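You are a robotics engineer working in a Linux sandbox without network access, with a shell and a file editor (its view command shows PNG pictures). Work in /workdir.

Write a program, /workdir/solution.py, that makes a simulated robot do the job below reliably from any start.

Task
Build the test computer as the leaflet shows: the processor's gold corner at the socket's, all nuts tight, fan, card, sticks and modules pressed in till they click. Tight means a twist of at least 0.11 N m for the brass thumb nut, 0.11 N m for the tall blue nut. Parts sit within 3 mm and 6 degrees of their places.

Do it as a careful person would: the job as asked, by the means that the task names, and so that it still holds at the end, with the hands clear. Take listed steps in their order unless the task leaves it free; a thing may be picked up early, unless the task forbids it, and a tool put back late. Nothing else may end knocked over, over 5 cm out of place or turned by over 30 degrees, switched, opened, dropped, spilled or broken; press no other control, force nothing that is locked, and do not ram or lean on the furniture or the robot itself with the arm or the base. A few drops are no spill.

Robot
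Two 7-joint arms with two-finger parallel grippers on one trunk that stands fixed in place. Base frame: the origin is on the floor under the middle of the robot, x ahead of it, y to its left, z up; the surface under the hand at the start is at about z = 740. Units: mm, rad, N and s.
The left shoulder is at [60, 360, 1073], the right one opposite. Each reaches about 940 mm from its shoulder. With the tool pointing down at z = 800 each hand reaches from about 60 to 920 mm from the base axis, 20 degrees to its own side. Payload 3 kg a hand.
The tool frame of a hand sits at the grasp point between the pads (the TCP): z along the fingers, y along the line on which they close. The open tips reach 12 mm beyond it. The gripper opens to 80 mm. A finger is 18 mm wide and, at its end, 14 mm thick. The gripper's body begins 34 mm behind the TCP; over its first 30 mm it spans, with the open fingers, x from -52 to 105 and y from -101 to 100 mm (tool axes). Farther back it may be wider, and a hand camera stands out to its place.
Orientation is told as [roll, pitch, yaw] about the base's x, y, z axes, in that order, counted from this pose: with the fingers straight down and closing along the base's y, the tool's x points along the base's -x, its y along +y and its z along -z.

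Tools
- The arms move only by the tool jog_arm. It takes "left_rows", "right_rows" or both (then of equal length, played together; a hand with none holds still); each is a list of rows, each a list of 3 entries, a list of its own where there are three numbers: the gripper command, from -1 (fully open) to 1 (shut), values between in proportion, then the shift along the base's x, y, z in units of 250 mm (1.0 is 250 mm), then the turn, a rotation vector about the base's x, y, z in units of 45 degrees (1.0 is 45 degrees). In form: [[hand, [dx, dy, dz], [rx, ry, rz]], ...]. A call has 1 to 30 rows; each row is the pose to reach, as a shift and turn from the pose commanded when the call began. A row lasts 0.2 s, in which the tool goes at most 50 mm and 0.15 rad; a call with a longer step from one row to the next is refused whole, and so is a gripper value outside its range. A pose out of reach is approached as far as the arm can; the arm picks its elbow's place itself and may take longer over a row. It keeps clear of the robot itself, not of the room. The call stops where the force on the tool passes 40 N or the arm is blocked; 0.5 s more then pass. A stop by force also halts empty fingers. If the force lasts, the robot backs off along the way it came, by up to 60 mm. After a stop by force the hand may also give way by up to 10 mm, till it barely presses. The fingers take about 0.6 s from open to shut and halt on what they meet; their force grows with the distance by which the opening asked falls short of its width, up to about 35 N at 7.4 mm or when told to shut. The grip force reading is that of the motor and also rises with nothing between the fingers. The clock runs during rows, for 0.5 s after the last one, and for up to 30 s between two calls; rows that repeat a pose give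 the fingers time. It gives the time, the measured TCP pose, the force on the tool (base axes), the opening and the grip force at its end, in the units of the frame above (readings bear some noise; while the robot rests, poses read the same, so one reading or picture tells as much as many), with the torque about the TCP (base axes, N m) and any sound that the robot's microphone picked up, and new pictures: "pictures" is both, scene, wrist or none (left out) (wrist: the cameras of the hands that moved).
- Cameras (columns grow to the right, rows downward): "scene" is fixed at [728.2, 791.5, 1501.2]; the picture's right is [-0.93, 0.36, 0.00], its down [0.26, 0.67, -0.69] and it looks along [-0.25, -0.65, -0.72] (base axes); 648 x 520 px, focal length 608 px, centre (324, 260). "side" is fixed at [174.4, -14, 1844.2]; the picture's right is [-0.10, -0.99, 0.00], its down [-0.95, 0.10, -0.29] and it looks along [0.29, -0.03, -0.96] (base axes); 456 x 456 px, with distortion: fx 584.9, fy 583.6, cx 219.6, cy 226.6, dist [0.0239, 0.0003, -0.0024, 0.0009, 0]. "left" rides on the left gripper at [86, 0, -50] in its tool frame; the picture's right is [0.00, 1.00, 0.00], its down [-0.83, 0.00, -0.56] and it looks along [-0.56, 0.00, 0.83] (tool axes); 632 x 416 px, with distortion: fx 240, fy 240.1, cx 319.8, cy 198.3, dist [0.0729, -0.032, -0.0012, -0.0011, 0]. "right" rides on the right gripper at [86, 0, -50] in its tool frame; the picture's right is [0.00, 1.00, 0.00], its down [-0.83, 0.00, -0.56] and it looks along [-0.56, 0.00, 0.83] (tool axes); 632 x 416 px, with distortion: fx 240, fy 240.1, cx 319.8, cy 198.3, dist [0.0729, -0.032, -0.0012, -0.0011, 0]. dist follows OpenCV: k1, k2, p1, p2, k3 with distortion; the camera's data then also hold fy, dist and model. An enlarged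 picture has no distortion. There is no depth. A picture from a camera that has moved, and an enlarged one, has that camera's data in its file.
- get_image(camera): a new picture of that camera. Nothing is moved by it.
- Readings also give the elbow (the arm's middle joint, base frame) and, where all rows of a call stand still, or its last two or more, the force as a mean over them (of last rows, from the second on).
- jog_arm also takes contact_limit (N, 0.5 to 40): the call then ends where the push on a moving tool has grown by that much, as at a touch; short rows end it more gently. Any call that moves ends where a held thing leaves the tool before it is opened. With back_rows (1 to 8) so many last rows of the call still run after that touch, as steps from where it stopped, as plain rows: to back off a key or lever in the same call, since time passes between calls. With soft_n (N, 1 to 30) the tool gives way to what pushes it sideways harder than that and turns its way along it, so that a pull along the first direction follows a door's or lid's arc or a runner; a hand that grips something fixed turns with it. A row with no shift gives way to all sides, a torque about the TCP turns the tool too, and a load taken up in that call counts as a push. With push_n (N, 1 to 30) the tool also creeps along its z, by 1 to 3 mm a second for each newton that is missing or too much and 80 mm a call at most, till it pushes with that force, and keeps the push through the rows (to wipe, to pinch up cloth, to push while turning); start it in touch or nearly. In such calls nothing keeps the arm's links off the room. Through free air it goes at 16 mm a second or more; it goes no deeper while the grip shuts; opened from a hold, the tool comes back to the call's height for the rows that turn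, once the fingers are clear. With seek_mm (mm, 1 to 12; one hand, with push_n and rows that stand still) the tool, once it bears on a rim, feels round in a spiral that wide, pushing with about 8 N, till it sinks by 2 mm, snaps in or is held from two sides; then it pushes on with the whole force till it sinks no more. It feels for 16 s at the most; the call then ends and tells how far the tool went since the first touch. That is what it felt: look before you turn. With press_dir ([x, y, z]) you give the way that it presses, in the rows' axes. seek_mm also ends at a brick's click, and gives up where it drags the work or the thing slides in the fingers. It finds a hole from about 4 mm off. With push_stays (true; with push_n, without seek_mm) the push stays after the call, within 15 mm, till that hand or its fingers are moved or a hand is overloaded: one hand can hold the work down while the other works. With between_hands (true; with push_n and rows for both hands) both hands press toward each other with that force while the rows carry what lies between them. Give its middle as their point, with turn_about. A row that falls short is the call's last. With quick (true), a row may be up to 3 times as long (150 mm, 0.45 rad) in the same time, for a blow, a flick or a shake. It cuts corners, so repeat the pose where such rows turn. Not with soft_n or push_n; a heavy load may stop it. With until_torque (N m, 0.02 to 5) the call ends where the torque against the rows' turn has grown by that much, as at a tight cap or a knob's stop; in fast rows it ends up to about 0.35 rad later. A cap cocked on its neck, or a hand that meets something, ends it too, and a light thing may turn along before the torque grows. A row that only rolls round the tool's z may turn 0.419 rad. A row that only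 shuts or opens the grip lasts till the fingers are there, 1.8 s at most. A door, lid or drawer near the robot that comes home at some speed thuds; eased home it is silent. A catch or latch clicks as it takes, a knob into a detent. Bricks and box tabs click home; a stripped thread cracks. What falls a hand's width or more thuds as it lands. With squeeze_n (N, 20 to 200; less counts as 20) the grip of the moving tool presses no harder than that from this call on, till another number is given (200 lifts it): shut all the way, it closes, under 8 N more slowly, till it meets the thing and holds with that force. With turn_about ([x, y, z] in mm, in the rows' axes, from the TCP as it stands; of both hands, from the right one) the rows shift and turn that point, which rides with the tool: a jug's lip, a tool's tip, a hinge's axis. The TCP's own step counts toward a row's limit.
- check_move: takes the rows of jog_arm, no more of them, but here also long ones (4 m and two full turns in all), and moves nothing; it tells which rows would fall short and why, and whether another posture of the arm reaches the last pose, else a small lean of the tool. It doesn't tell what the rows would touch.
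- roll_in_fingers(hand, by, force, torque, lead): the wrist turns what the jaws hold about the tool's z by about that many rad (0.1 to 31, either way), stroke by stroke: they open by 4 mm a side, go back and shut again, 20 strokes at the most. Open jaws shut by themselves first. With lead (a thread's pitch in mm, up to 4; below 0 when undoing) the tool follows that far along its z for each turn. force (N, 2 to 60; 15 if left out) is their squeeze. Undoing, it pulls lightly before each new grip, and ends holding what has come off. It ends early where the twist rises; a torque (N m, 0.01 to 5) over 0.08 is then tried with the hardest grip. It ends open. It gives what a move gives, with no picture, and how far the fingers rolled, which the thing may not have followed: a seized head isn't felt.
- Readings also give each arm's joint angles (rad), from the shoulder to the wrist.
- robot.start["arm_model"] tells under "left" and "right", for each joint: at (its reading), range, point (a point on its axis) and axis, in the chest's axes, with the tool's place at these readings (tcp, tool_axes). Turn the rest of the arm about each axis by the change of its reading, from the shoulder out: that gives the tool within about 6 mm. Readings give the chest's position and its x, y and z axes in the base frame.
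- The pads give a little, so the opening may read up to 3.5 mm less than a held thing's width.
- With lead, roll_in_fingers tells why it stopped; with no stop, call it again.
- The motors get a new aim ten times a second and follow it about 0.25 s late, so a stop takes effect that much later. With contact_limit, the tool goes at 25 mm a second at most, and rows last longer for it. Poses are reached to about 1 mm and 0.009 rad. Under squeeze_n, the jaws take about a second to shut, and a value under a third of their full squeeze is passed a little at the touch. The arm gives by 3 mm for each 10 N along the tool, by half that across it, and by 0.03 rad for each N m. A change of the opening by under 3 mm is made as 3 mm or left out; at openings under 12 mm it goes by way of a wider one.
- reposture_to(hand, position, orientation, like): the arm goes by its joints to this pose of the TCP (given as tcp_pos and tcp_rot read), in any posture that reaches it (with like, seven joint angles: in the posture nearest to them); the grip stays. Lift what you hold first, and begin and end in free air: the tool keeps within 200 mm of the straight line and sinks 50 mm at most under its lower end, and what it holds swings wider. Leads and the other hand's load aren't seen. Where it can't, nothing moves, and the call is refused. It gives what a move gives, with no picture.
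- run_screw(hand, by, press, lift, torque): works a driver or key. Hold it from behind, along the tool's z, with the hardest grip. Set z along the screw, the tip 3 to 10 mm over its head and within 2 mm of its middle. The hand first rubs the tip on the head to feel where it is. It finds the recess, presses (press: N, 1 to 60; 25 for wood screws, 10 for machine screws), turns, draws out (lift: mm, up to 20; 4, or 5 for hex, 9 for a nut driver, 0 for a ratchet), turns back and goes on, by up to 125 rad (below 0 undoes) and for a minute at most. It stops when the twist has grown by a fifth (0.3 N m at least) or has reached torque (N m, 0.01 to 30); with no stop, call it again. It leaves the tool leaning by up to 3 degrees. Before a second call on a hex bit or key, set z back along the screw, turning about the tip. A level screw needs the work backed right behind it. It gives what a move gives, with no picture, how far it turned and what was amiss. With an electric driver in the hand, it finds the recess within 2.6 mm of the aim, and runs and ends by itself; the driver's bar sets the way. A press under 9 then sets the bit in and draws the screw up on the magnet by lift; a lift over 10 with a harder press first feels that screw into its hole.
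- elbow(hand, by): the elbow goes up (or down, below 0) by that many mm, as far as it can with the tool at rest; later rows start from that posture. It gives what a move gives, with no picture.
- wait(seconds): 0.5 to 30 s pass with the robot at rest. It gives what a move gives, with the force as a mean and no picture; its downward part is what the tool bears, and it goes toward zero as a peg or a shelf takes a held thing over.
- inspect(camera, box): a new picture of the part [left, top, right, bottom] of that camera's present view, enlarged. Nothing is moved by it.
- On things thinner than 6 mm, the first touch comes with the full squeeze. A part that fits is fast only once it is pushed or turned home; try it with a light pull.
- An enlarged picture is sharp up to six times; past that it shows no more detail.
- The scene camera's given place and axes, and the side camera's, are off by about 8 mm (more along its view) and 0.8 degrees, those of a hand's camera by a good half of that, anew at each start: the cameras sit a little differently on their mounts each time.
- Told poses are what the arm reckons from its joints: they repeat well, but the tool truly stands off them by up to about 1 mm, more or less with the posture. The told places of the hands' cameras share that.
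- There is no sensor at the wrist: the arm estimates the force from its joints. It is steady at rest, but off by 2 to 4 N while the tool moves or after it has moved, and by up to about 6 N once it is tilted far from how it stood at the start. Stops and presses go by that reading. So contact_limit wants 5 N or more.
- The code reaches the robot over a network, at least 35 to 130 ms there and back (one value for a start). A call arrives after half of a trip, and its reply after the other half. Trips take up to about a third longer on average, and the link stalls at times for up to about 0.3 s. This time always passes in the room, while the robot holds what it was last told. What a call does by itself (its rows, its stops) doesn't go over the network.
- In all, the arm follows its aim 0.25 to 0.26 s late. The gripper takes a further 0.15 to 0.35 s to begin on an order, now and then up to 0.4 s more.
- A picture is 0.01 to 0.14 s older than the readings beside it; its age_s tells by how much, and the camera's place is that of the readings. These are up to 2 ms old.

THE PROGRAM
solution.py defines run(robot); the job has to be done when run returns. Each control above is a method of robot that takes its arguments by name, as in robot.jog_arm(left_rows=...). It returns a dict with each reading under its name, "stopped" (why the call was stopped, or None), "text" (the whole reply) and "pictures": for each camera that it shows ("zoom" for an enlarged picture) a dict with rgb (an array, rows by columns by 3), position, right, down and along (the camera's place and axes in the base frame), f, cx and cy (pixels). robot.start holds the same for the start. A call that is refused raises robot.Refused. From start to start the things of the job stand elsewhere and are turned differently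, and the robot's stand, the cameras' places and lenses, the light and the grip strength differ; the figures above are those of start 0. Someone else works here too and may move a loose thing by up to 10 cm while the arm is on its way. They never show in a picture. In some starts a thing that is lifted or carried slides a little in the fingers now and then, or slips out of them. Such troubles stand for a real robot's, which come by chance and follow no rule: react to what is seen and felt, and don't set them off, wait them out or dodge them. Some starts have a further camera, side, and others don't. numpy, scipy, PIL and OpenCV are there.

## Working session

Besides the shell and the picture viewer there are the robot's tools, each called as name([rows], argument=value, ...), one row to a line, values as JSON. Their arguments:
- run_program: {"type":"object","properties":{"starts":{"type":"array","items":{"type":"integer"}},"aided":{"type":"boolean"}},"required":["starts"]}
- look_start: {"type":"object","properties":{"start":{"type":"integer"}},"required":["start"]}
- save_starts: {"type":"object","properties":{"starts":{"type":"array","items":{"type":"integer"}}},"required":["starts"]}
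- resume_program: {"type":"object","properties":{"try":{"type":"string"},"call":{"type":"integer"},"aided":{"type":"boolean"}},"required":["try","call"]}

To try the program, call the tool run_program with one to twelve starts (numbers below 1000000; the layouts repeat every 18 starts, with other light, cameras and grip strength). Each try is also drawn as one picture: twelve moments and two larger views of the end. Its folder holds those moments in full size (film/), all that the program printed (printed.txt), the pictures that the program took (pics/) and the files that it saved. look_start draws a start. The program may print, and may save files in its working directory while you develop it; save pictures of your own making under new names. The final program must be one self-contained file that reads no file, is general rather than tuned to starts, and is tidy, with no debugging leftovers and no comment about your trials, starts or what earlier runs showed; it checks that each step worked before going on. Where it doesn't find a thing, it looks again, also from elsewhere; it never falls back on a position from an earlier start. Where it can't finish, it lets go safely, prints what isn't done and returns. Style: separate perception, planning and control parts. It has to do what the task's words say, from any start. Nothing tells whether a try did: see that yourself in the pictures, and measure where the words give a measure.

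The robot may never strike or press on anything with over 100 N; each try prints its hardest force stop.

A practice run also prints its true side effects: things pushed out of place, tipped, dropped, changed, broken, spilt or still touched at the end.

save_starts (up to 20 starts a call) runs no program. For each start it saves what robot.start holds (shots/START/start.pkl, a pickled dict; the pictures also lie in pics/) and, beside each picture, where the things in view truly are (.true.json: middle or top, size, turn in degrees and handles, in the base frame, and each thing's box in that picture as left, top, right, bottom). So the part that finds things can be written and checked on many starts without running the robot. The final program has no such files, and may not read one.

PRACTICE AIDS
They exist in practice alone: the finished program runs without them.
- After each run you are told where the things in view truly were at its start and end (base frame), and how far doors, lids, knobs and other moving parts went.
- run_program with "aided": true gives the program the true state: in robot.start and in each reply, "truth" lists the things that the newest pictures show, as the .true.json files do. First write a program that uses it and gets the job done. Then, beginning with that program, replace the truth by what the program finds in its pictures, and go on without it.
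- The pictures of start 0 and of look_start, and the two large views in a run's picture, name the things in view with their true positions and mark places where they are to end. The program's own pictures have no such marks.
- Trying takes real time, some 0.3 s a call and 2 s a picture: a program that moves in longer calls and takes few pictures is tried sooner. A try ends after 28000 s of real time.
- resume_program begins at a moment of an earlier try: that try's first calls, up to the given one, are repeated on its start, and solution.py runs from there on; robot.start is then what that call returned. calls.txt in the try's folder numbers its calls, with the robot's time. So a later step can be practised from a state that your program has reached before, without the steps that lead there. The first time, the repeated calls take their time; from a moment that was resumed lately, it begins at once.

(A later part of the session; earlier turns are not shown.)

```bash
cd /workdir; python3 -c "
import json,glob,pickle
for s in range(18):
    print('=== start',s, sorted(x.split('/')[-1] for x in glob.glob(f'shots/{s}/pics/*.png')))
    st=pickle.load(open(f'shots/{s}/start.pkl','rb'))
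    print(st['left_tcp_pos'],st['right_tcp_pos'],st['chest position'],st['chest axes'][0], st['pictures']['scene']['position'], st['pictures']['left']['f'])
    t=json.load(open(f'shots/{s}/pics/000_scene.true.json'))
    for th in t['things']:
        print('  ',th['name'],th['centre'],th['size'],th['yaw'],th['tilt'],th['foot_top_z'],{k:v for k,v in th.items() if k not in ('name','centre','size','yaw','tilt','foot_top_z','box')})
"
```

```text
=== start 0 ['000_left.png', '000_right.png', '000_scene.png', '000_side.png']
[459.1, 302.1, 1014.6] [645.2, -210.5, 1086.7] [0.2, 0.1, 1072.9] [1.0, -0.0002, 0.0] [ 728.2  791.5 1501.2] 240.0
   small mainboard [594.0, 414.0, 769.0] [212.0, 170.0, 31.0] 40.0 6 [740.0, 797.0] {}
   orange board spacer [519.0, 255.0, 747.0] [14.0, 14.0, 14.0] 14.0 0 [740.0, 754.0] {}
   orange board spacer [687.0, 189.0, 747.0] [14.0, 14.0, 14.0] -91.0 0 [740.0, 754.0] {}
   orange board spacer [483.0, 198.0, 747.0] [14.0, 14.0, 14.0] 45.0 0 [740.0, 754.0] {}
   small processor [573.0, -160.0, 757.0] [40.0, 40.0, 5.0] -90.0 0 [754.0, 759.0] {}
   heat sink [474.0, -277.0, 755.0] [118.0, 56.0, 30.0] -102.0 0 [740.0, 769.0] {}
   brass thumb nut [549.0, 182.0, 747.0] [19.0, 19.0, 15.0] 173.0 0 [740.0, 755.0] {}
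   brass thumb nut [439.0, 43.0, 747.0] [19.0, 19.0, 15.0] -76.0 0 [740.0, 755.0] {}
   brass thumb nut [458.0, 104.0, 747.0] [19.0, 19.0, 15.0] 125.0 0 [740.0, 755.0] {}
   brass thumb nut [499.0, 10.0, 747.0] [19.0, 19.0, 15.0] 23.0 0 [740.0, 755.0] {}
   tall blue nut [430.0, -81.0, 749.0] [19.0, 19.0, 31.0] -16.0 81 [737.0, 760.0] {}
   tall blue nut [448.0, -34.0, 749.0] [19.0, 19.0, 31.0] -148.0 81 [737.0, 760.0] {}
   white sink fan [564.0, -283.0, 752.0] [50.0, 50.0, 15.0] 117.0 0 [745.0, 760.0] {}
   blue memory stick [717.0, -285.0, 762.0] [133.0, 7.0, 34.0] -90.0 0 [745.0, 779.0] {}
   blue memory stick [675.0, -285.0, 762.0] [133.0, 7.0, 34.0] -90.0 0 [745.0, 779.0] {}
   green network card [675.0, -152.0, 776.0] [14.0, 92.0, 62.0] -90.0 3 [745.0, 807.0] {}
=== start 1 ['000_left.png', '000_right.png', '000_scene.png', '000_side.png']
[512.6, 247.3, 1094.0] [598.1, -189.8, 1011.2] [0.1, -0.1, 1072.9] [1.0, -0.0002, 0.0] [ 824.7  632.7 1503.9] 240.0
   small mainboard [542.0, 294.0, 772.0] [212.0, 170.0, 31.0] 114.0 7 [740.0, 804.0] {}
   orange board spacer [570.0, 160.0, 747.0] [14.0, 14.0, 14.0] 84.0 0 [740.0, 754.0] {}
   orange board spacer [439.0, 121.0, 747.0] [14.0, 14.0, 14.0] 81.0 0 [740.0, 754.0] {}
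   small processor [573.0, -210.0, 757.0] [40.0, 40.0, 5.0] -90.0 0 [754.0, 759.0] {}
   heat sink [548.0, -500.0, 755.0] [118.0, 56.0, 30.0] 69.0 0 [740.0, 769.0] {}
   brass thumb nut [447.0, 271.0, 747.0] [19.0, 19.0, 15.0] 149.0 0 [740.0, 755.0] {}
   brass thumb nut [469.0, 164.0, 747.0] [19.0, 19.0, 15.0] -169.0 0 [740.0, 755.0] {}
   brass thumb nut [464.0, 20.0, 747.0] [19.0, 19.0, 15.0] 5.0 0 [740.0, 755.0] {}
   brass thumb nut [506.0, 41.0, 747.0] [19.0, 19.0, 15.0] -32.0 0 [740.0, 755.0] {}
   tall blue nut [466.0, -64.0, 755.0] [19.0, 19.0, 31.0] -110.0 0 [740.0, 771.0] {}
   tall blue nut [462.0, -150.0, 749.0] [19.0, 19.0, 31.0] 85.0 81 [737.0, 760.0] {}
   white sink fan [572.0, -297.0, 752.0] [50.0, 50.0, 15.0] -81.0 0 [745.0, 760.0] {}
   blue memory stick [717.0, -335.0, 762.0] [133.0, 7.0, 34.0] -90.0 0 [745.0, 779.0] {}
   blue memory stick [675.0, -335.0, 762.0] [133.0, 7.0, 34.0] -90.0 0 [745.0, 779.0] {}
   green network card [675.0, -202.0, 776.0] [14.0, 92.0, 62.0] -90.0 3 [745.0, 807.0] {}
   yellow power module [623.0, -370.0, 764.0] [52.0, 13.0, 38.0] -90.0 0 [745.0, 782.0] {}
=== start 2 ['000_left.png', '000_right.png', '000_scene.png', '000_side.png']
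[547.5, 300.6, 1080.1] [571.9, -171.2, 1036.9] [0.1, 0.1, 1072.8] [1.0, -0.0002, 0.0] [   5.6  624.1 1379.8] 240.0
   small mainboard [699.0, 326.0, 770.0] [212.0, 170.0, 31.0] -81.0 10 [740.0, 801.0] {}
   orange board spacer [495.0, 168.0, 747.0] [14.0, 14.0, 14.0] -155.0 0 [740.0, 754.0] {}
   orange board spacer [468.0, 384.0, 747.0] [14.0, 14.0, 14.0] 166.0 0 [740.0, 754.0] {}
   orange board spacer [430.0, 31.0, 747.0] [14.0, 14.0, 14.0] 138.0 0 [740.0, 754.0] {}
   orange board spacer [515.0, 222.0, 747.0] [14.0, 14.0, 14.0] -162.0 0 [740.0, 754.0] {}
   small processor [574.0, -211.0, 757.0] [40.0, 40.0, 5.0] -85.0 0 [754.0, 759.0] {}
   heat sink [464.0, -296.0, 755.0] [118.0, 56.0, 30.0] 179.0 0 [740.0, 769.0] {}
   brass thumb nut [559.0, 161.0, 747.0] [19.0, 19.0, 15.0] -106.0 0 [740.0, 755.0] {}
   brass thumb nut [485.0, 51.0, 747.0] [19.0, 19.0, 15.0] -118.0 0 [740.0, 755.0] {}
   brass thumb nut [428.0, -22.0, 747.0] [19.0, 19.0, 15.0] -108.0 0 [740.0, 755.0] {}
   brass thumb nut [484.0, 102.0, 747.0] [19.0, 19.0, 15.0] -95.0 0 [740.0, 755.0] {}
   tall blue nut [499.0, -122.0, 749.0] [19.0, 19.0, 31.0] -102.0 81 [737.0, 760.0] {}
   tall blue nut [482.0, -179.0, 749.0] [19.0, 19.0, 31.0] 131.0 81 [737.0, 760.0] {}
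   white sink fan [571.0, -314.0, 752.0] [50.0, 50.0, 15.0] -86.0 0 [745.0, 760.0] {}
   blue memory stick [717.0, -335.0, 762.0] [133.0, 7.0, 34.0] -90.0 0 [745.0, 779.0] {}
   blue memory stick [675.0, -335.0, 762.0] [133.0, 7.0, 34.0] -90.0 0 [745.0, 779.0] {}
=== start 3 ['000_left.png', '000_right.png', '000_scene.png', '000_side.png']
[578.7, 254.8, 1089.8] [643.2, -267.4, 1027.8] [-0.1, -0.1, 1073.1] [1.0, -0.0002, 0.0] [ 123.4  165.1 1791.3] 240.0
   small mainboard [484.0, 242.0, 771.0] [212.0, 170.0, 31.0] -10.0 1 [753.0, 789.0] {}
   orange board spacer [677.0, 195.0, 747.0] [14.0, 14.0, 14.0] 171.0 0 [740.0, 754.0] {}
   orange board spacer [553.0, 365.0, 747.0] [14.0, 14.0, 14.0] -87.0 0 [740.0, 754.0] {}
   orange board spacer [407.0, 341.0, 747.0] [14.0, 14.0, 14.0] -119.0 0 [740.0, 754.0] {}
   small processor [523.0, -210.0, 757.0] [40.0, 40.0, 5.0] -90.0 0 [754.0, 759.0] {}
   heat sink [417.0, -283.0, 755.0] [118.0, 56.0, 30.0] -41.0 0 [740.0, 769.0] {}
   brass thumb nut [443.0, 108.0, 747.0] [19.0, 19.0, 15.0] -78.0 0 [740.0, 755.0] {}
   brass thumb nut [457.0, 69.0, 747.0] [19.0, 19.0, 15.0] -96.0 0 [740.0, 755.0] {}
   brass thumb nut [409.0, 60.0, 747.0] [19.0, 19.0, 15.0] -56.0 0 [740.0, 755.0] {}
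   brass thumb nut [455.0, -9.0, 747.0] [19.0, 19.0, 15.0] 113.0 0 [740.0, 755.0] {}
   tall blue nut [448.0, -56.0, 755.0] [19.0, 19.0, 31.0] -68.0 0 [740.0, 771.0] {}
   tall blue nut [422.0, -146.0, 749.0] [19.0, 19.0, 31.0] 171.0 81 [737.0, 760.0] {}
   white sink fan [520.0, -300.0, 752.0] [50.0, 50.0, 15.0] -90.0 0 [745.0, 760.0] {}
   blue memory stick [667.0, -335.0, 762.0] [133.0, 7.0, 34.0] -90.0 0 [745.0, 779.0] {}
   blue memory stick [625.0, -335.0, 762.0] [133.0, 7.0, 34.0] -90.0 0 [745.0, 779.0] {}
   green network card [625.0, -202.0, 776.0] [14.0, 92.0, 62.0] -90.0 3 [745.0, 807.0] {}
=== start 4 ['000_left.png', '000_right.png', '000_scene.png', '000_side.png']
[427.7, 300.4, 1091.2] [529.0, -128.7, 1077.3] [-0.1, 0.2, 1073.0] [1.0, -0.0002, 0.0] [ 727.4  659.  1601.1] 240.0
   small mainboard [658.0, 381.0, 772.0] [212.0, 170.0, 31.0] 160.0 0 [756.0, 787.0] {}
   orange board spacer [674.0, 184.0, 747.0] [14.0, 14.0, 14.0] 101.0 0 [740.0, 754.0] {}
   orange board spacer [560.0, 169.0, 747.0] [14.0, 14.0, 14.0] 20.0 0 [740.0, 754.0] {}
   orange board spacer [482.0, 265.0, 747.0] [14.0, 14.0, 14.0] -75.0 0 [740.0, 754.0] {}
   orange board spacer [807.0, 385.0, 747.0] [14.0, 14.0, 14.0] -117.0 0 [740.0, 754.0] {}
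   small processor [623.0, -160.0, 757.0] [40.0, 40.0, 5.0] -90.0 0 [754.0, 759.0] {}
   heat sink [513.0, -330.0, 755.0] [118.0, 56.0, 30.0] 109.0 0 [740.0, 769.0] {}
   brass thumb nut [601.0, 200.0, 747.0] [19.0, 19.0, 15.0] -174.0 0 [740.0, 755.0] {}
   brass thumb nut [511.0, 39.0, 747.0] [19.0, 19.0, 15.0] -104.0 0 [740.0, 755.0] {}
   brass thumb nut [499.0, 175.0, 747.0] [19.0, 19.0, 15.0] -56.0 0 [740.0, 755.0] {}
   brass thumb nut [560.0, 98.0, 747.0] [19.0, 19.0, 15.0] -101.0 0 [740.0, 755.0] {}
   tall blue nut [466.0, 41.0, 749.0] [19.0, 19.0, 31.0] 121.0 81 [737.0, 760.0] {}
   tall blue nut [524.0, -103.0, 749.0] [19.0, 19.0, 31.0] -9.0 81 [737.0, 760.0] {}
   white sink fan [622.0, -226.0, 752.0] [50.0, 50.0, 15.0] -98.0 0 [745.0, 760.0] {}
   blue memory stick [767.0, -285.0, 762.0] [133.0, 7.0, 34.0] -90.0 0 [745.0, 779.0] {}
   blue memory stick [725.0, -285.0, 762.0] [133.0, 7.0, 34.0] -90.0 0 [745.0, 779.0] {}
=== start 5 ['000_left.png', '000_right.png', '000_scene.png', '000_side.png']
[428.0, 292.0, 1079.9] [649.7, -113.9, 1069.3] [0.1, -0.1, 1073.0] [1.0, 0.0, 0.0] [ 548.2  817.7 1435.8] 240.0
   small mainboard [582.0, 303.0, 768.0] [212.0, 170.0, 31.0] -161.0 6 [740.0, 796.0] {}
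   orange board spacer [637.0, 204.0, 747.0] [14.0, 14.0, 14.0] -93.0 0 [740.0, 754.0] {}
   orange board spacer [557.0, 412.0, 747.0] [14.0, 14.0, 14.0] -145.0 0 [740.0, 754.0] {}
   orange board spacer [524.0, 385.0, 747.0] [14.0, 14.0, 14.0] 165.0 0 [740.0, 754.0] {}
   orange board spacer [610.0, 451.0, 747.0] [14.0, 14.0, 14.0] -9.0 0 [740.0, 754.0] {}
   small processor [623.0, -160.0, 757.0] [40.0, 40.0, 5.0] -90.0 0 [754.0, 759.0] {}
   heat sink [510.0, -237.0, 755.0] [118.0, 56.0, 30.0] 11.0 0 [740.0, 769.0] {}
   brass thumb nut [471.0, 164.0, 747.0] [19.0, 19.0, 15.0] 177.0 0 [740.0, 755.0] {}
   brass thumb nut [466.0, 128.0, 747.0] [19.0, 19.0, 15.0] -54.0 0 [740.0, 755.0] {}
   brass thumb nut [519.0, 82.0, 747.0] [19.0, 19.0, 15.0] 77.0 0 [740.0, 755.0] {}
   brass thumb nut [535.0, 15.0, 747.0] [19.0, 19.0, 15.0] -90.0 0 [740.0, 755.0] {}
   tall blue nut [502.0, -46.0, 749.0] [19.0, 19.0, 31.0] 39.0 81 [737.0, 760.0] {}
   tall blue nut [510.0, -99.0, 749.0] [19.0, 19.0, 31.0] 34.0 81 [737.0, 760.0] {}
   white sink fan [620.0, -250.0, 752.0] [50.0, 50.0, 15.0] -90.0 0 [745.0, 760.0] {}
   blue memory stick [767.0, -285.0, 762.0] [133.0, 7.0, 34.0] -90.0 0 [745.0, 779.0] {}
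   blue memory stick [725.0, -285.0, 762.0] [133.0, 7.0, 34.0] -90.0 0 [745.0, 779.0] {}
=== start 6 ['000_left.png', '000_right.png', '000_scene.png', '000_side.png']
[655.7, 242.3, 1037.3] [570.5, -240.3, 1017.8] [0.1, -0.1, 1072.9] [1.0, -0.0002, 0.0] [ 281.2  795.8 1311.6] 240.0
   small mainboard [454.0, 246.0, 765.0] [212.0, 170.0, 31.0] 89.0 6 [740.0, 789.0] {}
   orange board spacer [568.0, 76.0, 747.0] [14.0, 14.0, 14.0] 127.0 0 [740.0, 754.0] {}
   orange board spacer [404.0, 114.0, 747.0] [14.0, 14.0, 14.0] 77.0 0 [740.0, 754.0] {}
   orange board spacer [669.0, 200.0, 747.0] [14.0, 14.0, 14.0] -137.0 0 [740.0, 754.0] {}
   orange board spacer [383.0, 6.0, 747.0] [14.0, 14.0, 14.0] -43.0 0 [740.0, 754.0] {}
   small processor [523.0, -260.0, 757.0] [40.0, 40.0, 5.0] -90.0 0 [754.0, 759.0] {}
   heat sink [408.0, -328.0, 755.0] [118.0, 56.0, 30.0] 125.0 0 [740.0, 769.0] {}
   brass thumb nut [504.0, 94.0, 747.0] [19.0, 19.0, 15.0] 163.0 0 [740.0, 755.0] {}
   brass thumb nut [457.0, 48.0, 747.0] [19.0, 19.0, 15.0] -26.0 0 [740.0, 755.0] {}
   brass thumb nut [446.0, -36.0, 747.0] [19.0, 19.0, 15.0] -86.0 0 [740.0, 755.0] {}
   brass thumb nut [415.0, 43.0, 747.0] [19.0, 19.0, 15.0] -1.0 0 [740.0, 755.0] {}
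   tall blue nut [451.0, -181.0, 749.0] [19.0, 19.0, 31.0] -45.0 81 [737.0, 760.0] {}
   tall blue nut [365.0, -121.0, 749.0] [19.0, 19.0, 31.0] 76.0 81 [737.0, 760.0] {}
   white sink fan [524.0, -376.0, 752.0] [50.0, 50.0, 15.0] -93.0 0 [745.0, 760.0] {}
   blue memory stick [667.0, -385.0, 762.0] [133.0, 7.0, 34.0] -90.0 0 [745.0, 779.0] {}
   blue memory stick [625.0, -385.0, 762.0] [133.0, 7.0, 34.0] -90.0 0 [745.0, 779.0] {}
=== start 7 ['000_left.png', '000_right.png', '000_scene.png', '000_side.png']
[598.2, 232.6, 1048.2] [506.4, -267.7, 1014.9] [-0.1, 0.1, 1073.0] [1.0, 0.0, 0.0] [  -2.4  779.4 1251.6] 240.0
   small mainboard [517.0, 313.0, 768.0] [212.0, 170.0, 31.0] -110.0 6 [740.0, 796.0] {}
   orange board spacer [399.0, 89.0, 747.0] [14.0, 14.0, 14.0] -153.0 0 [740.0, 754.0] {}
   orange board spacer [693.0, 225.0, 747.0] [14.0, 14.0, 14.0] -109.0 0 [740.0, 754.0] {}
   orange board spacer [546.0, 96.0, 747.0] [14.0, 14.0, 14.0] -30.0 0 [740.0, 754.0] {}
   small processor [529.0, -259.0, 757.0] [40.0, 40.0, 5.0] -84.0 0 [754.0, 759.0] {}
   heat sink [411.0, -292.0, 755.0] [118.0, 56.0, 30.0] -85.0 0 [740.0, 769.0] {}
   brass thumb nut [389.0, -23.0, 747.0] [19.0, 19.0, 15.0] 42.0 0 [740.0, 755.0] {}
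   brass thumb nut [392.0, 24.0, 747.0] [19.0, 19.0, 15.0] -103.0 0 [740.0, 755.0] {}
   brass thumb nut [449.0, 28.0, 747.0] [19.0, 19.0, 15.0] -25.0 0 [740.0, 755.0] {}
   brass thumb nut [417.0, -86.0, 747.0] [19.0, 19.0, 15.0] -72.0 0 [740.0, 755.0] {}
   tall blue nut [462.0, -149.0, 749.0] [19.0, 19.0, 31.0] 35.0 81 [737.0, 760.0] {}
   tall blue nut [404.0, -156.0, 749.0] [19.0, 19.0, 31.0] 90.0 81 [737.0, 760.0] {}
   white sink fan [495.0, -367.0, 752.0] [50.0, 50.0, 15.0] 77.0 0 [745.0, 760.0] {}
   blue memory stick [667.0, -385.0, 762.0] [133.0, 7.0, 34.0] -90.0 0 [745.0, 779.0] {}
   blue memory stick [625.0, -385.0, 762.0] [133.0, 7.0, 34.0] -90.0 0 [745.0, 779.0] {}
   green network card [625.0, -252.0, 776.0] [14.0, 92.0, 62.0] -90.0 3 [745.0, 807.0] {}
=== start 8 ['000_left.png', '000_right.png', '000_scene.png', '000_side.png']
[517.9, 170.2, 1043.8] [602.0, -234.4, 1065.2] [-0.1, -0.1, 1073.1] [1.0, -0.0002, 0.0] [ 924.2  588.8 1527.8] 240.0
   small mainboard [738.0, 298.0, 772.0] [212.0, 170.0, 31.0] 93.0 0 [756.0, 787.0] {}
   orange board spacer [593.0, 97.0, 747.0] [14.0, 14.0, 14.0] 107.0 0 [740.0, 754.0] {}
   orange board spacer [541.0, 351.0, 747.0] [14.0, 14.0, 14.0] -45.0 0 [740.0, 754.0] {}
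   orange board spacer [549.0, -62.0, 747.0] [14.0, 14.0, 14.0] 50.0 0 [740.0, 754.0] {}
   small processor [674.0, -213.0, 757.0] [40.0, 40.0, 5.0] -89.0 0 [754.0, 759.0] {}
   heat sink [574.0, -272.0, 755.0] [118.0, 56.0, 30.0] 89.0 0 [740.0, 769.0] {}
   brass thumb nut [567.0, 227.0, 747.0] [19.0, 19.0, 15.0] 164.0 0 [740.0, 755.0] {}
   brass thumb nut [524.0, 73.0, 747.0] [19.0, 19.0, 15.0] -57.0 0 [740.0, 755.0] {}
   brass thumb nut [582.0, -121.0, 747.0] [19.0, 19.0, 15.0] -98.0 0 [740.0, 755.0] {}
   brass thumb nut [599.0, -71.0, 747.0] [19.0, 19.0, 15.0] 38.0 0 [740.0, 755.0] {}
   tall blue nut [538.0, -131.0, 749.0] [19.0, 19.0, 31.0] -118.0 81 [737.0, 760.0] {}
   tall blue nut [598.0, -181.0, 749.0] [19.0, 19.0, 31.0] 18.0 81 [737.0, 760.0] {}
   white sink fan [665.0, -310.0, 752.0] [50.0, 50.0, 15.0] -88.0 0 [745.0, 760.0] {}
   blue memory stick [817.0, -335.0, 762.0] [133.0, 7.0, 34.0] -90.0 0 [745.0, 779.0] {}
   blue memory stick [775.0, -335.0, 762.0] [133.0, 7.0, 34.0] -90.0 0 [745.0, 779.0] {}
   green network card [775.0, -202.0, 776.0] [14.0, 92.0, 62.0] -90.0 3 [745.0, 807.0] {}
=== start 9 ['000_left.png', '000_right.png', '000_scene.png', '000_side.png']
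[634.9, 284.0, 1077.9] [605.9, -243.1, 1065.0] [-0.0, 0.0, 1073.0] [1.0, -0.0002, 0.0] [ 202.3  612.7 1548. ] 240.0
   small mainboard [581.0, 295.0, 772.0] [212.0, 170.0, 31.0] -154.0 0 [756.0, 787.0] {}
   orange board spacer [459.0, 115.0, 747.0] [14.0, 14.0, 14.0] 20.0 0 [740.0, 754.0] {}
   orange board spacer [525.0, 176.0, 747.0] [14.0, 14.0, 14.0] 105.0 0 [740.0, 754.0] {}
   orange board spacer [534.0, 126.0, 747.0] [14.0, 14.0, 14.0] 18.0 0 [740.0, 754.0] {}
   small processor [575.0, -260.0, 757.0] [40.0, 40.0, 5.0] -88.0 0 [754.0, 759.0] {}
   heat sink [468.0, -356.0, 755.0] [118.0, 56.0, 30.0] 79.0 0 [740.0, 769.0] {}
   brass thumb nut [480.0, 39.0, 747.0] [19.0, 19.0, 15.0] -42.0 0 [740.0, 755.0] {}
   brass thumb nut [471.0, -85.0, 747.0] [19.0, 19.0, 15.0] -22.0 0 [740.0, 755.0] {}
   brass thumb nut [526.0, 83.0, 747.0] [19.0, 19.0, 15.0] -105.0 0 [740.0, 755.0] {}
   brass thumb nut [494.0, -26.0, 747.0] [19.0, 19.0, 15.0] -169.0 0 [740.0, 755.0] {}
   tall blue nut [460.0, -129.0, 749.0] [19.0, 19.0, 31.0] 179.0 81 [737.0, 760.0] {}
   tall blue nut [474.0, -216.0, 749.0] [19.0, 19.0, 31.0] -159.0 81 [737.0, 760.0] {}
   white sink fan [571.0, -326.0, 752.0] [50.0, 50.0, 15.0] -93.0 0 [745.0, 760.0] {}
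   blue memory stick [717.0, -385.0, 762.0] [133.0, 7.0, 34.0] -90.0 0 [745.0, 779.0] {}
   blue memory stick [675.0, -385.0, 762.0] [133.0, 7.0, 34.0] -90.0 0 [745.0, 779.0] {}
   green network card [675.0, -252.0, 776.0] [14.0, 92.0, 62.0] -90.0 3 [745.0, 807.0] {}
=== start 10 ['000_left.png', '000_right.png', '000_scene.png', '000_side.png']
[556.8, 166.0, 1046.3] [573.2, -386.0, 1011.8] [0.2, -0.3, 1073.2] [1.0, -0.0002, 0.0] [ 739.   626.4 1497.5] 240.0
   small mainboard [740.0, 210.0, 772.0] [212.0, 170.0, 31.0] -2.0 0 [756.0, 787.0] {}
   orange board spacer [597.0, 26.0, 747.0] [14.0, 14.0, 14.0] 100.0 0 [740.0, 754.0] {}
   orange board spacer [626.0, 264.0, 747.0] [14.0, 14.0, 14.0] -132.0 0 [740.0, 754.0] {}
   orange board spacer [611.0, 70.0, 747.0] [14.0, 14.0, 14.0] -154.0 0 [740.0, 754.0] {}
   orange board spacer [553.0, -62.0, 747.0] [14.0, 14.0, 14.0] 94.0 0 [740.0, 754.0] {}
   small processor [673.0, -310.0, 757.0] [40.0, 40.0, 5.0] -90.0 0 [754.0, 759.0] {}
   heat sink [558.0, -427.0, 755.0] [118.0, 56.0, 30.0] 90.0 0 [740.0, 769.0] {}
   brass thumb nut [683.0, 43.0, 747.0] [19.0, 19.0, 15.0] -144.0 0 [740.0, 755.0] {}
   brass thumb nut [546.0, -130.0, 747.0] [19.0, 19.0, 15.0] 20.0 0 [740.0, 755.0] {}
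   brass thumb nut [602.0, -32.0, 747.0] [19.0, 19.0, 15.0] -5.0 0 [740.0, 755.0] {}
   brass thumb nut [590.0, -177.0, 747.0] [19.0, 19.0, 15.0] 93.0 0 [740.0, 755.0] {}
   tall blue nut [538.0, -187.0, 749.0] [19.0, 19.0, 31.0] 66.0 81 [737.0, 760.0] {}
   tall blue nut [587.0, -312.0, 749.0] [19.0, 19.0, 31.0] -8.0 81 [737.0, 760.0] {}
   white sink fan [671.0, -378.0, 752.0] [50.0, 50.0, 15.0] -90.0 0 [745.0, 760.0] {}
   blue memory stick [817.0, -435.0, 762.0] [133.0, 7.0, 34.0] -90.0 0 [745.0, 779.0] {}
   blue memory stick [775.0, -435.0, 762.0] [133.0, 7.0, 34.0] -90.0 0 [745.0, 779.0] {}
=== start 11 ['000_left.png', '000_right.png', '000_scene.png', '000_side.png']
[516.3, 294.0, 1029.7] [644.9, -211.3, 1081.3] [0.1, 0.1, 1073.0] [1.0, -0.0002, 0.0] [ 177.9  -58.  1843.6] 240.0
   small mainboard [537.0, 365.0, 772.0] [212.0, 170.0, 31.0] 129.0 1 [753.0, 791.0] {}
   orange board spacer [713.0, 328.0, 747.0] [14.0, 14.0, 14.0] 4.0 0 [740.0, 754.0] {}
   orange board spacer [440.0, 237.0, 747.0] [14.0, 14.0, 14.0] -129.0 0 [740.0, 754.0] {}
   small processor [522.0, -161.0, 757.0] [40.0, 40.0, 5.0] -92.0 0 [754.0, 759.0] {}
   heat sink [473.0, -421.0, 755.0] [118.0, 56.0, 30.0] 8.0 0 [740.0, 769.0] {}
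   brass thumb nut [480.0, 211.0, 747.0] [19.0, 19.0, 15.0] 128.0 0 [740.0, 755.0] {}
   brass thumb nut [400.0, 48.0, 747.0] [19.0, 19.0, 15.0] -63.0 0 [740.0, 755.0] {}
   brass thumb nut [455.0, 85.0, 747.0] [19.0, 19.0, 15.0] 59.0 0 [740.0, 755.0] {}
   brass thumb nut [389.0, -2.0, 747.0] [19.0, 19.0, 15.0] 168.0 0 [740.0, 755.0] {}
   tall blue nut [447.0, 31.0, 755.0] [19.0, 19.0, 31.0] -85.0 0 [740.0, 771.0] {}
   tall blue nut [390.0, -49.0, 749.0] [19.0, 19.0, 31.0] -151.0 81 [737.0, 760.0] {}
   white sink fan [492.0, -238.0, 752.0] [50.0, 50.0, 15.0] -109.0 0 [745.0, 760.0] {}
   blue memory stick [667.0, -285.0, 762.0] [133.0, 7.0, 34.0] -90.0 0 [745.0, 779.0] {}
   blue memory stick [625.0, -285.0, 762.0] [133.0, 7.0, 34.0] -90.0 0 [745.0, 779.0] {}
   green network card [625.0, -152.0, 776.0] [14.0, 92.0, 62.0] -90.0 3 [745.0, 807.0] {}
   yellow power module [580.0, -374.0, 751.0] [52.0, 13.0, 38.0] -10.0 101 [740.0, 762.0] {}
=== start 12 ['000_left.png', '000_right.png', '000_scene.png', '000_side.png']
[436.9, 289.9, 1003.8] [537.4, -145.0, 990.6] [0.1, -0.1, 1073.0] [1.0, -0.0002, 0.0] [ 585.6  645.4 1613.4] 240.0
   small mainboard [619.0, 321.0, 772.0] [212.0, 170.0, 31.0] 77.0 11 [740.0, 804.0] {}
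   orange board spacer [664.0, 405.0, 747.0] [14.0, 14.0, 14.0] -168.0 0 [740.0, 754.0] {}
   orange board spacer [482.0, 307.0, 747.0] [14.0, 14.0, 14.0] 35.0 0 [740.0, 754.0] {}
   orange board spacer [536.0, 162.0, 747.0] [14.0, 14.0, 14.0] -15.0 0 [740.0, 754.0] {}
   small processor [623.0, -210.0, 757.0] [40.0, 40.0, 5.0] -90.0 0 [754.0, 759.0] {}
   heat sink [508.0, -360.0, 755.0] [118.0, 56.0, 30.0] -79.0 0 [740.0, 769.0] {}
   brass thumb nut [499.0, 139.0, 747.0] [19.0, 19.0, 15.0] 99.0 0 [740.0, 755.0] {}
   brass thumb nut [606.0, 152.0, 747.0] [19.0, 19.0, 15.0] -164.0 0 [740.0, 755.0] {}
   brass thumb nut [504.0, 4.0, 747.0] [19.0, 19.0, 15.0] -166.0 0 [740.0, 755.0] {}
   brass thumb nut [506.0, 63.0, 747.0] [19.0, 19.0, 15.0] 50.0 0 [740.0, 755.0] {}
   tall blue nut [556.0, -30.0, 749.0] [19.0, 19.0, 31.0] 75.0 81 [737.0, 760.0] {}
   tall blue nut [530.0, -157.0, 749.0] [19.0, 19.0, 31.0] -57.0 81 [737.0, 760.0] {}
   white sink fan [623.0, -296.0, 752.0] [50.0, 50.0, 15.0] -95.0 0 [745.0, 760.0] {}
   blue memory stick [767.0, -335.0, 762.0] [133.0, 7.0, 34.0] -90.0 0 [745.0, 779.0] {}
   blue memory stick [725.0, -335.0, 762.0] [133.0, 7.0, 34.0] -90.0 0 [745.0, 779.0] {}
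   green network card [725.0, -202.0, 776.0] [14.0, 92.0, 62.0] -90.0 3 [745.0, 807.0] {}
=== start 13 ['000_left.png', '000_right.png', '000_scene.png', '000_side.png']
[582.0, 217.9, 1063.2] [517.5, -150.5, 1077.4] [-0.0, 0.1, 1072.9] [1.0, -0.0002, 0.0] [ 822.7  417.6 1669.4] 240.0
   small mainboard [541.0, 238.0, 769.0] [212.0, 170.0, 31.0] -176.0 7 [740.0, 797.0] {}
   orange board spacer [467.0, 395.0, 747.0] [14.0, 14.0, 14.0] -27.0 0 [740.0, 754.0] {}
   orange board spacer [421.0, 15.0, 747.0] [14.0, 14.0, 14.0] -25.0 0 [740.0, 754.0] {}
   orange board spacer [632.0, 146.0, 747.0] [14.0, 14.0, 14.0] 59.0 0 [740.0, 754.0] {}
   orange board spacer [485.0, 132.0, 747.0] [14.0, 14.0, 14.0] 85.0 0 [740.0, 754.0] {}
   small processor [573.0, -210.0, 757.0] [40.0, 40.0, 5.0] -90.0 0 [754.0, 759.0] {}
   heat sink [466.0, -242.0, 755.0] [118.0, 56.0, 30.0] 73.0 0 [740.0, 769.0] {}
   brass thumb nut [509.0, 67.0, 747.0] [19.0, 19.0, 15.0] -8.0 0 [740.0, 755.0] {}
   brass thumb nut [465.0, 60.0, 747.0] [19.0, 19.0, 15.0] -41.0 0 [740.0, 755.0] {}
   brass thumb nut [504.0, -18.0, 747.0] [19.0, 19.0, 15.0] -91.0 0 [740.0, 755.0] {}
   brass thumb nut [489.0, -131.0, 747.0] [19.0, 19.0, 15.0] -132.0 0 [740.0, 755.0] {}
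   tall blue nut [456.0, -76.0, 749.0] [19.0, 19.0, 31.0] 110.0 81 [737.0, 760.0] {}
   tall blue nut [443.0, -134.0, 749.0] [19.0, 19.0, 31.0] 1.0 81 [737.0, 760.0] {}
   white sink fan [564.0, -337.0, 752.0] [50.0, 50.0, 15.0] 106.0 0 [745.0, 760.0] {}
   blue memory stick [717.0, -335.0, 762.0] [133.0, 7.0, 34.0] -90.0 0 [745.0, 779.0] {}
   blue memory stick [675.0, -335.0, 762.0] [133.0, 7.0, 34.0] -90.0 0 [745.0, 779.0] {}
=== start 14 ['000_left.png', '000_right.png', '000_scene.png', '000_side.png']
[549.2, 276.3, 1048.6] [544.4, -147.6, 1080.7] [-0.0, -0.1, 1072.9] [1.0, -0.0002, 0.0] [ 821.7  800.  1379.2] 240.0
   small mainboard [745.0, 339.0, 770.0] [212.0, 170.0, 31.0] 86.0 8 [740.0, 801.0] {}
   orange board spacer [615.0, 377.0, 747.0] [14.0, 14.0, 14.0] -92.0 0 [740.0, 754.0] {}
   orange board spacer [592.0, 342.0, 747.0] [14.0, 14.0, 14.0] -109.0 0 [740.0, 754.0] {}
   orange board spacer [540.0, 183.0, 747.0] [14.0, 14.0, 14.0] 52.0 0 [740.0, 754.0] {}
   orange board spacer [576.0, 407.0, 747.0] [14.0, 14.0, 14.0] 39.0 0 [740.0, 754.0] {}
   small processor [673.0, -210.0, 757.0] [40.0, 40.0, 5.0] -90.0 0 [754.0, 759.0] {}
   heat sink [564.0, -420.0, 755.0] [118.0, 56.0, 30.0] 9.0 0 [740.0, 769.0] {}
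   brass thumb nut [557.0, 25.0, 747.0] [19.0, 19.0, 15.0] -159.0 0 [740.0, 755.0] {}
   brass thumb nut [601.0, 66.0, 747.0] [19.0, 19.0, 15.0] -155.0 0 [740.0, 755.0] {}
   brass thumb nut [600.0, -4.0, 747.0] [19.0, 19.0, 15.0] -127.0 0 [740.0, 755.0] {}
   brass thumb nut [539.0, -70.0, 747.0] [19.0, 19.0, 15.0] 134.0 0 [740.0, 755.0] {}
   tall blue nut [601.0, -60.0, 749.0] [19.0, 19.0, 31.0] 175.0 81 [737.0, 760.0] {}
   tall blue nut [585.0, -193.0, 749.0] [19.0, 19.0, 31.0] 107.0 81 [737.0, 760.0] {}
   white sink fan [675.0, -305.0, 752.0] [50.0, 50.0, 15.0] -84.0 0 [745.0, 760.0] {}
   blue memory stick [817.0, -335.0, 762.0] [133.0, 7.0, 34.0] -90.0 0 [745.0, 779.0] {}
   blue memory stick [775.0, -335.0, 762.0] [133.0, 7.0, 34.0] -90.0 0 [745.0, 779.0] {}
=== start 15 ['000_left.png', '000_right.png', '000_scene.png', '000_side.png']
[527.2, 242.8, 1018.8] [578.8, -256.0, 993.9] [0.0, -0.0, 1073.0] [1.0, -0.0002, 0.0] [ 757.3  494.6 1687.1] 240.0
   small mainboard [536.0, 302.0, 768.0] [212.0, 170.0, 31.0] -101.0 6 [740.0, 797.0] {}
   orange board spacer [552.0, 213.0, 747.0] [14.0, 14.0, 14.0] -83.0 0 [740.0, 754.0] {}
   orange board spacer [752.0, 157.0, 747.0] [14.0, 14.0, 14.0] 110.0 0 [740.0, 754.0] {}
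   orange board spacer [705.0, 130.0, 747.0] [14.0, 14.0, 14.0] 149.0 0 [740.0, 754.0] {}
   small processor [623.0, -210.0, 757.0] [40.0, 40.0, 5.0] -90.0 0 [754.0, 759.0] {}
   heat sink [510.0, -349.0, 755.0] [118.0, 56.0, 30.0] 92.0 0 [740.0, 769.0] {}
   brass thumb nut [558.0, -40.0, 747.0] [19.0, 19.0, 15.0] 71.0 0 [740.0, 755.0] {}
   brass thumb nut [631.0, 136.0, 747.0] [19.0, 19.0, 15.0] 21.0 0 [740.0, 755.0] {}
   brass thumb nut [492.0, 57.0, 747.0] [19.0, 19.0, 15.0] 66.0 0 [740.0, 755.0] {}
   brass thumb nut [510.0, 1.0, 747.0] [19.0, 19.0, 15.0] 180.0 0 [740.0, 755.0] {}
   tall blue nut [555.0, 29.0, 755.0] [19.0, 19.0, 31.0] -61.0 0 [740.0, 771.0] {}
   tall blue nut [498.0, -76.0, 749.0] [19.0, 19.0, 31.0] -1.0 81 [737.0, 760.0] {}
   white sink fan [604.0, -310.0, 752.0] [50.0, 50.0, 15.0] 51.0 0 [745.0, 760.0] {}
   blue memory stick [767.0, -335.0, 762.0] [133.0, 7.0, 34.0] -90.0 0 [745.0, 779.0] {}
   blue memory stick [725.0, -335.0, 762.0] [133.0, 7.0, 34.0] -90.0 0 [745.0, 779.0] {}
   green network card [725.0, -202.0, 776.0] [14.0, 92.0, 62.0] -90.0 3 [745.0, 807.0] {}
=== start 16 ['000_left.png', '000_right.png', '000_scene.png', '000_side.png']
[433.5, 292.1, 1069.7] [624.8, -199.5, 1080.7] [-0.2, 0.1, 1072.9] [1.0, -0.0002, 0.0] [  62.8  963.4 1246.3] 240.0
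   small mainboard [541.0, 478.0, 765.0] [212.0, 170.0, 31.0] -44.0 4 [740.0, 790.0] {}
   orange board spacer [447.0, 398.0, 747.0] [14.0, 14.0, 14.0] 107.0 0 [740.0, 754.0] {}
   orange board spacer [417.0, 127.0, 747.0] [14.0, 14.0, 14.0] -61.0 0 [740.0, 754.0] {}
   orange board spacer [680.0, 253.0, 747.0] [14.0, 14.0, 14.0] 24.0 0 [740.0, 754.0] {}
   orange board spacer [560.0, 178.0, 747.0] [14.0, 14.0, 14.0] -10.0 0 [740.0, 754.0] {}
   small processor [523.0, -160.0, 757.0] [40.0, 40.0, 5.0] -90.0 0 [754.0, 759.0] {}
   heat sink [444.0, -196.0, 755.0] [118.0, 56.0, 30.0] -84.0 0 [740.0, 769.0] {}
   brass thumb nut [502.0, 179.0, 747.0] [19.0, 19.0, 15.0] -34.0 0 [740.0, 755.0] {}
   brass thumb nut [456.0, 75.0, 747.0] [19.0, 19.0, 15.0] -94.0 0 [740.0, 755.0] {}
   brass thumb nut [398.0, 39.0, 747.0] [19.0, 19.0, 15.0] -110.0 0 [740.0, 755.0] {}
   brass thumb nut [407.0, -15.0, 747.0] [19.0, 19.0, 15.0] -102.0 0 [740.0, 755.0] {}
   tall blue nut [392.0, -78.0, 749.0] [19.0, 19.0, 31.0] 131.0 81 [737.0, 760.0] {}
   tall blue nut [456.0, -86.0, 749.0] [19.0, 19.0, 31.0] 151.0 81 [737.0, 760.0] {}
   white sink fan [525.0, -265.0, 752.0] [50.0, 50.0, 15.0] -95.0 0 [745.0, 760.0] {}
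   blue memory stick [667.0, -285.0, 762.0] [133.0, 7.0, 34.0] -90.0 0 [745.0, 779.0] {}
   blue memory stick [625.0, -285.0, 762.0] [133.0, 7.0, 34.0] -90.0 0 [745.0, 779.0] {}
=== start 17 ['000_left.png', '000_right.png', '000_scene.png', '000_side.png']
[576.6, 257.0, 1078.2] [564.6, -136.4, 1081.5] [-0.0, -0.0, 1072.9] [1.0, -0.0002, 0.0] [ 205.6  942.3 1204.8] 240.0
   small mainboard [617.0, 428.0, 768.0] [212.0, 170.0, 31.0] 145.0 7 [740.0, 796.0] {}
   orange board spacer [642.0, 190.0, 747.0] [14.0, 14.0, 14.0] -166.0 0 [740.0, 754.0] {}
   orange board spacer [476.0, 325.0, 747.0] [14.0, 14.0, 14.0] 133.0 0 [740.0, 754.0] {}
   orange board spacer [552.0, 347.0, 747.0] [14.0, 14.0, 14.0] 119.0 0 [740.0, 754.0] {}
   orange board spacer [559.0, 169.0, 747.0] [14.0, 14.0, 14.0] -64.0 0 [740.0, 754.0] {}
   small processor [623.0, -160.0, 757.0] [40.0, 40.0, 5.0] -90.0 0 [754.0, 759.0] {}
   heat sink [521.0, -254.0, 755.0] [118.0, 56.0, 30.0] 100.0 0 [740.0, 769.0] {}
   brass thumb nut [499.0, 208.0, 747.0] [19.0, 19.0, 15.0] 101.0 0 [740.0, 755.0] {}
   brass thumb nut [490.0, 87.0, 747.0] [19.0, 19.0, 15.0] 169.0 0 [740.0, 755.0] {}
   brass thumb nut [495.0, -54.0, 747.0] [19.0, 19.0, 15.0] -23.0 0 [740.0, 755.0] {}
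   brass thumb nut [554.0, 93.0, 747.0] [19.0, 19.0, 15.0] -55.0 0 [740.0, 755.0] {}
   tall blue nut [547.0, -29.0, 749.0] [19.0, 19.0, 31.0] 113.0 81 [737.0, 760.0] {}
   tall blue nut [496.0, -149.0, 749.0] [19.0, 19.0, 31.0] -131.0 81 [737.0, 760.0] {}
   white sink fan [612.0, -265.0, 752.0] [50.0, 50.0, 15.0] -87.0 0 [745.0, 760.0] {}
   blue memory stick [767.0, -285.0, 762.0] [133.0, 7.0, 34.0] -90.0 0 [745.0, 779.0] {}
   blue memory stick [725.0, -285.0, 762.0] [133.0, 7.0, 34.0] -90.0 0 [745.0, 779.0] {}
```

```bash
cd /workdir; mkdir -p v; python3 -c "
from PIL import Image
for k in range(3):
    W=Image.new('RGB',(648*3,520*2))
    for i in range(6):
        W.paste(Image.open(f'shots/{k*6+i}/pics/000_scene.png'),((i%3)*648,(i//3)*520))
    W.save(f'v/scenes{k}.png')
"
```

```text
(no output)
```

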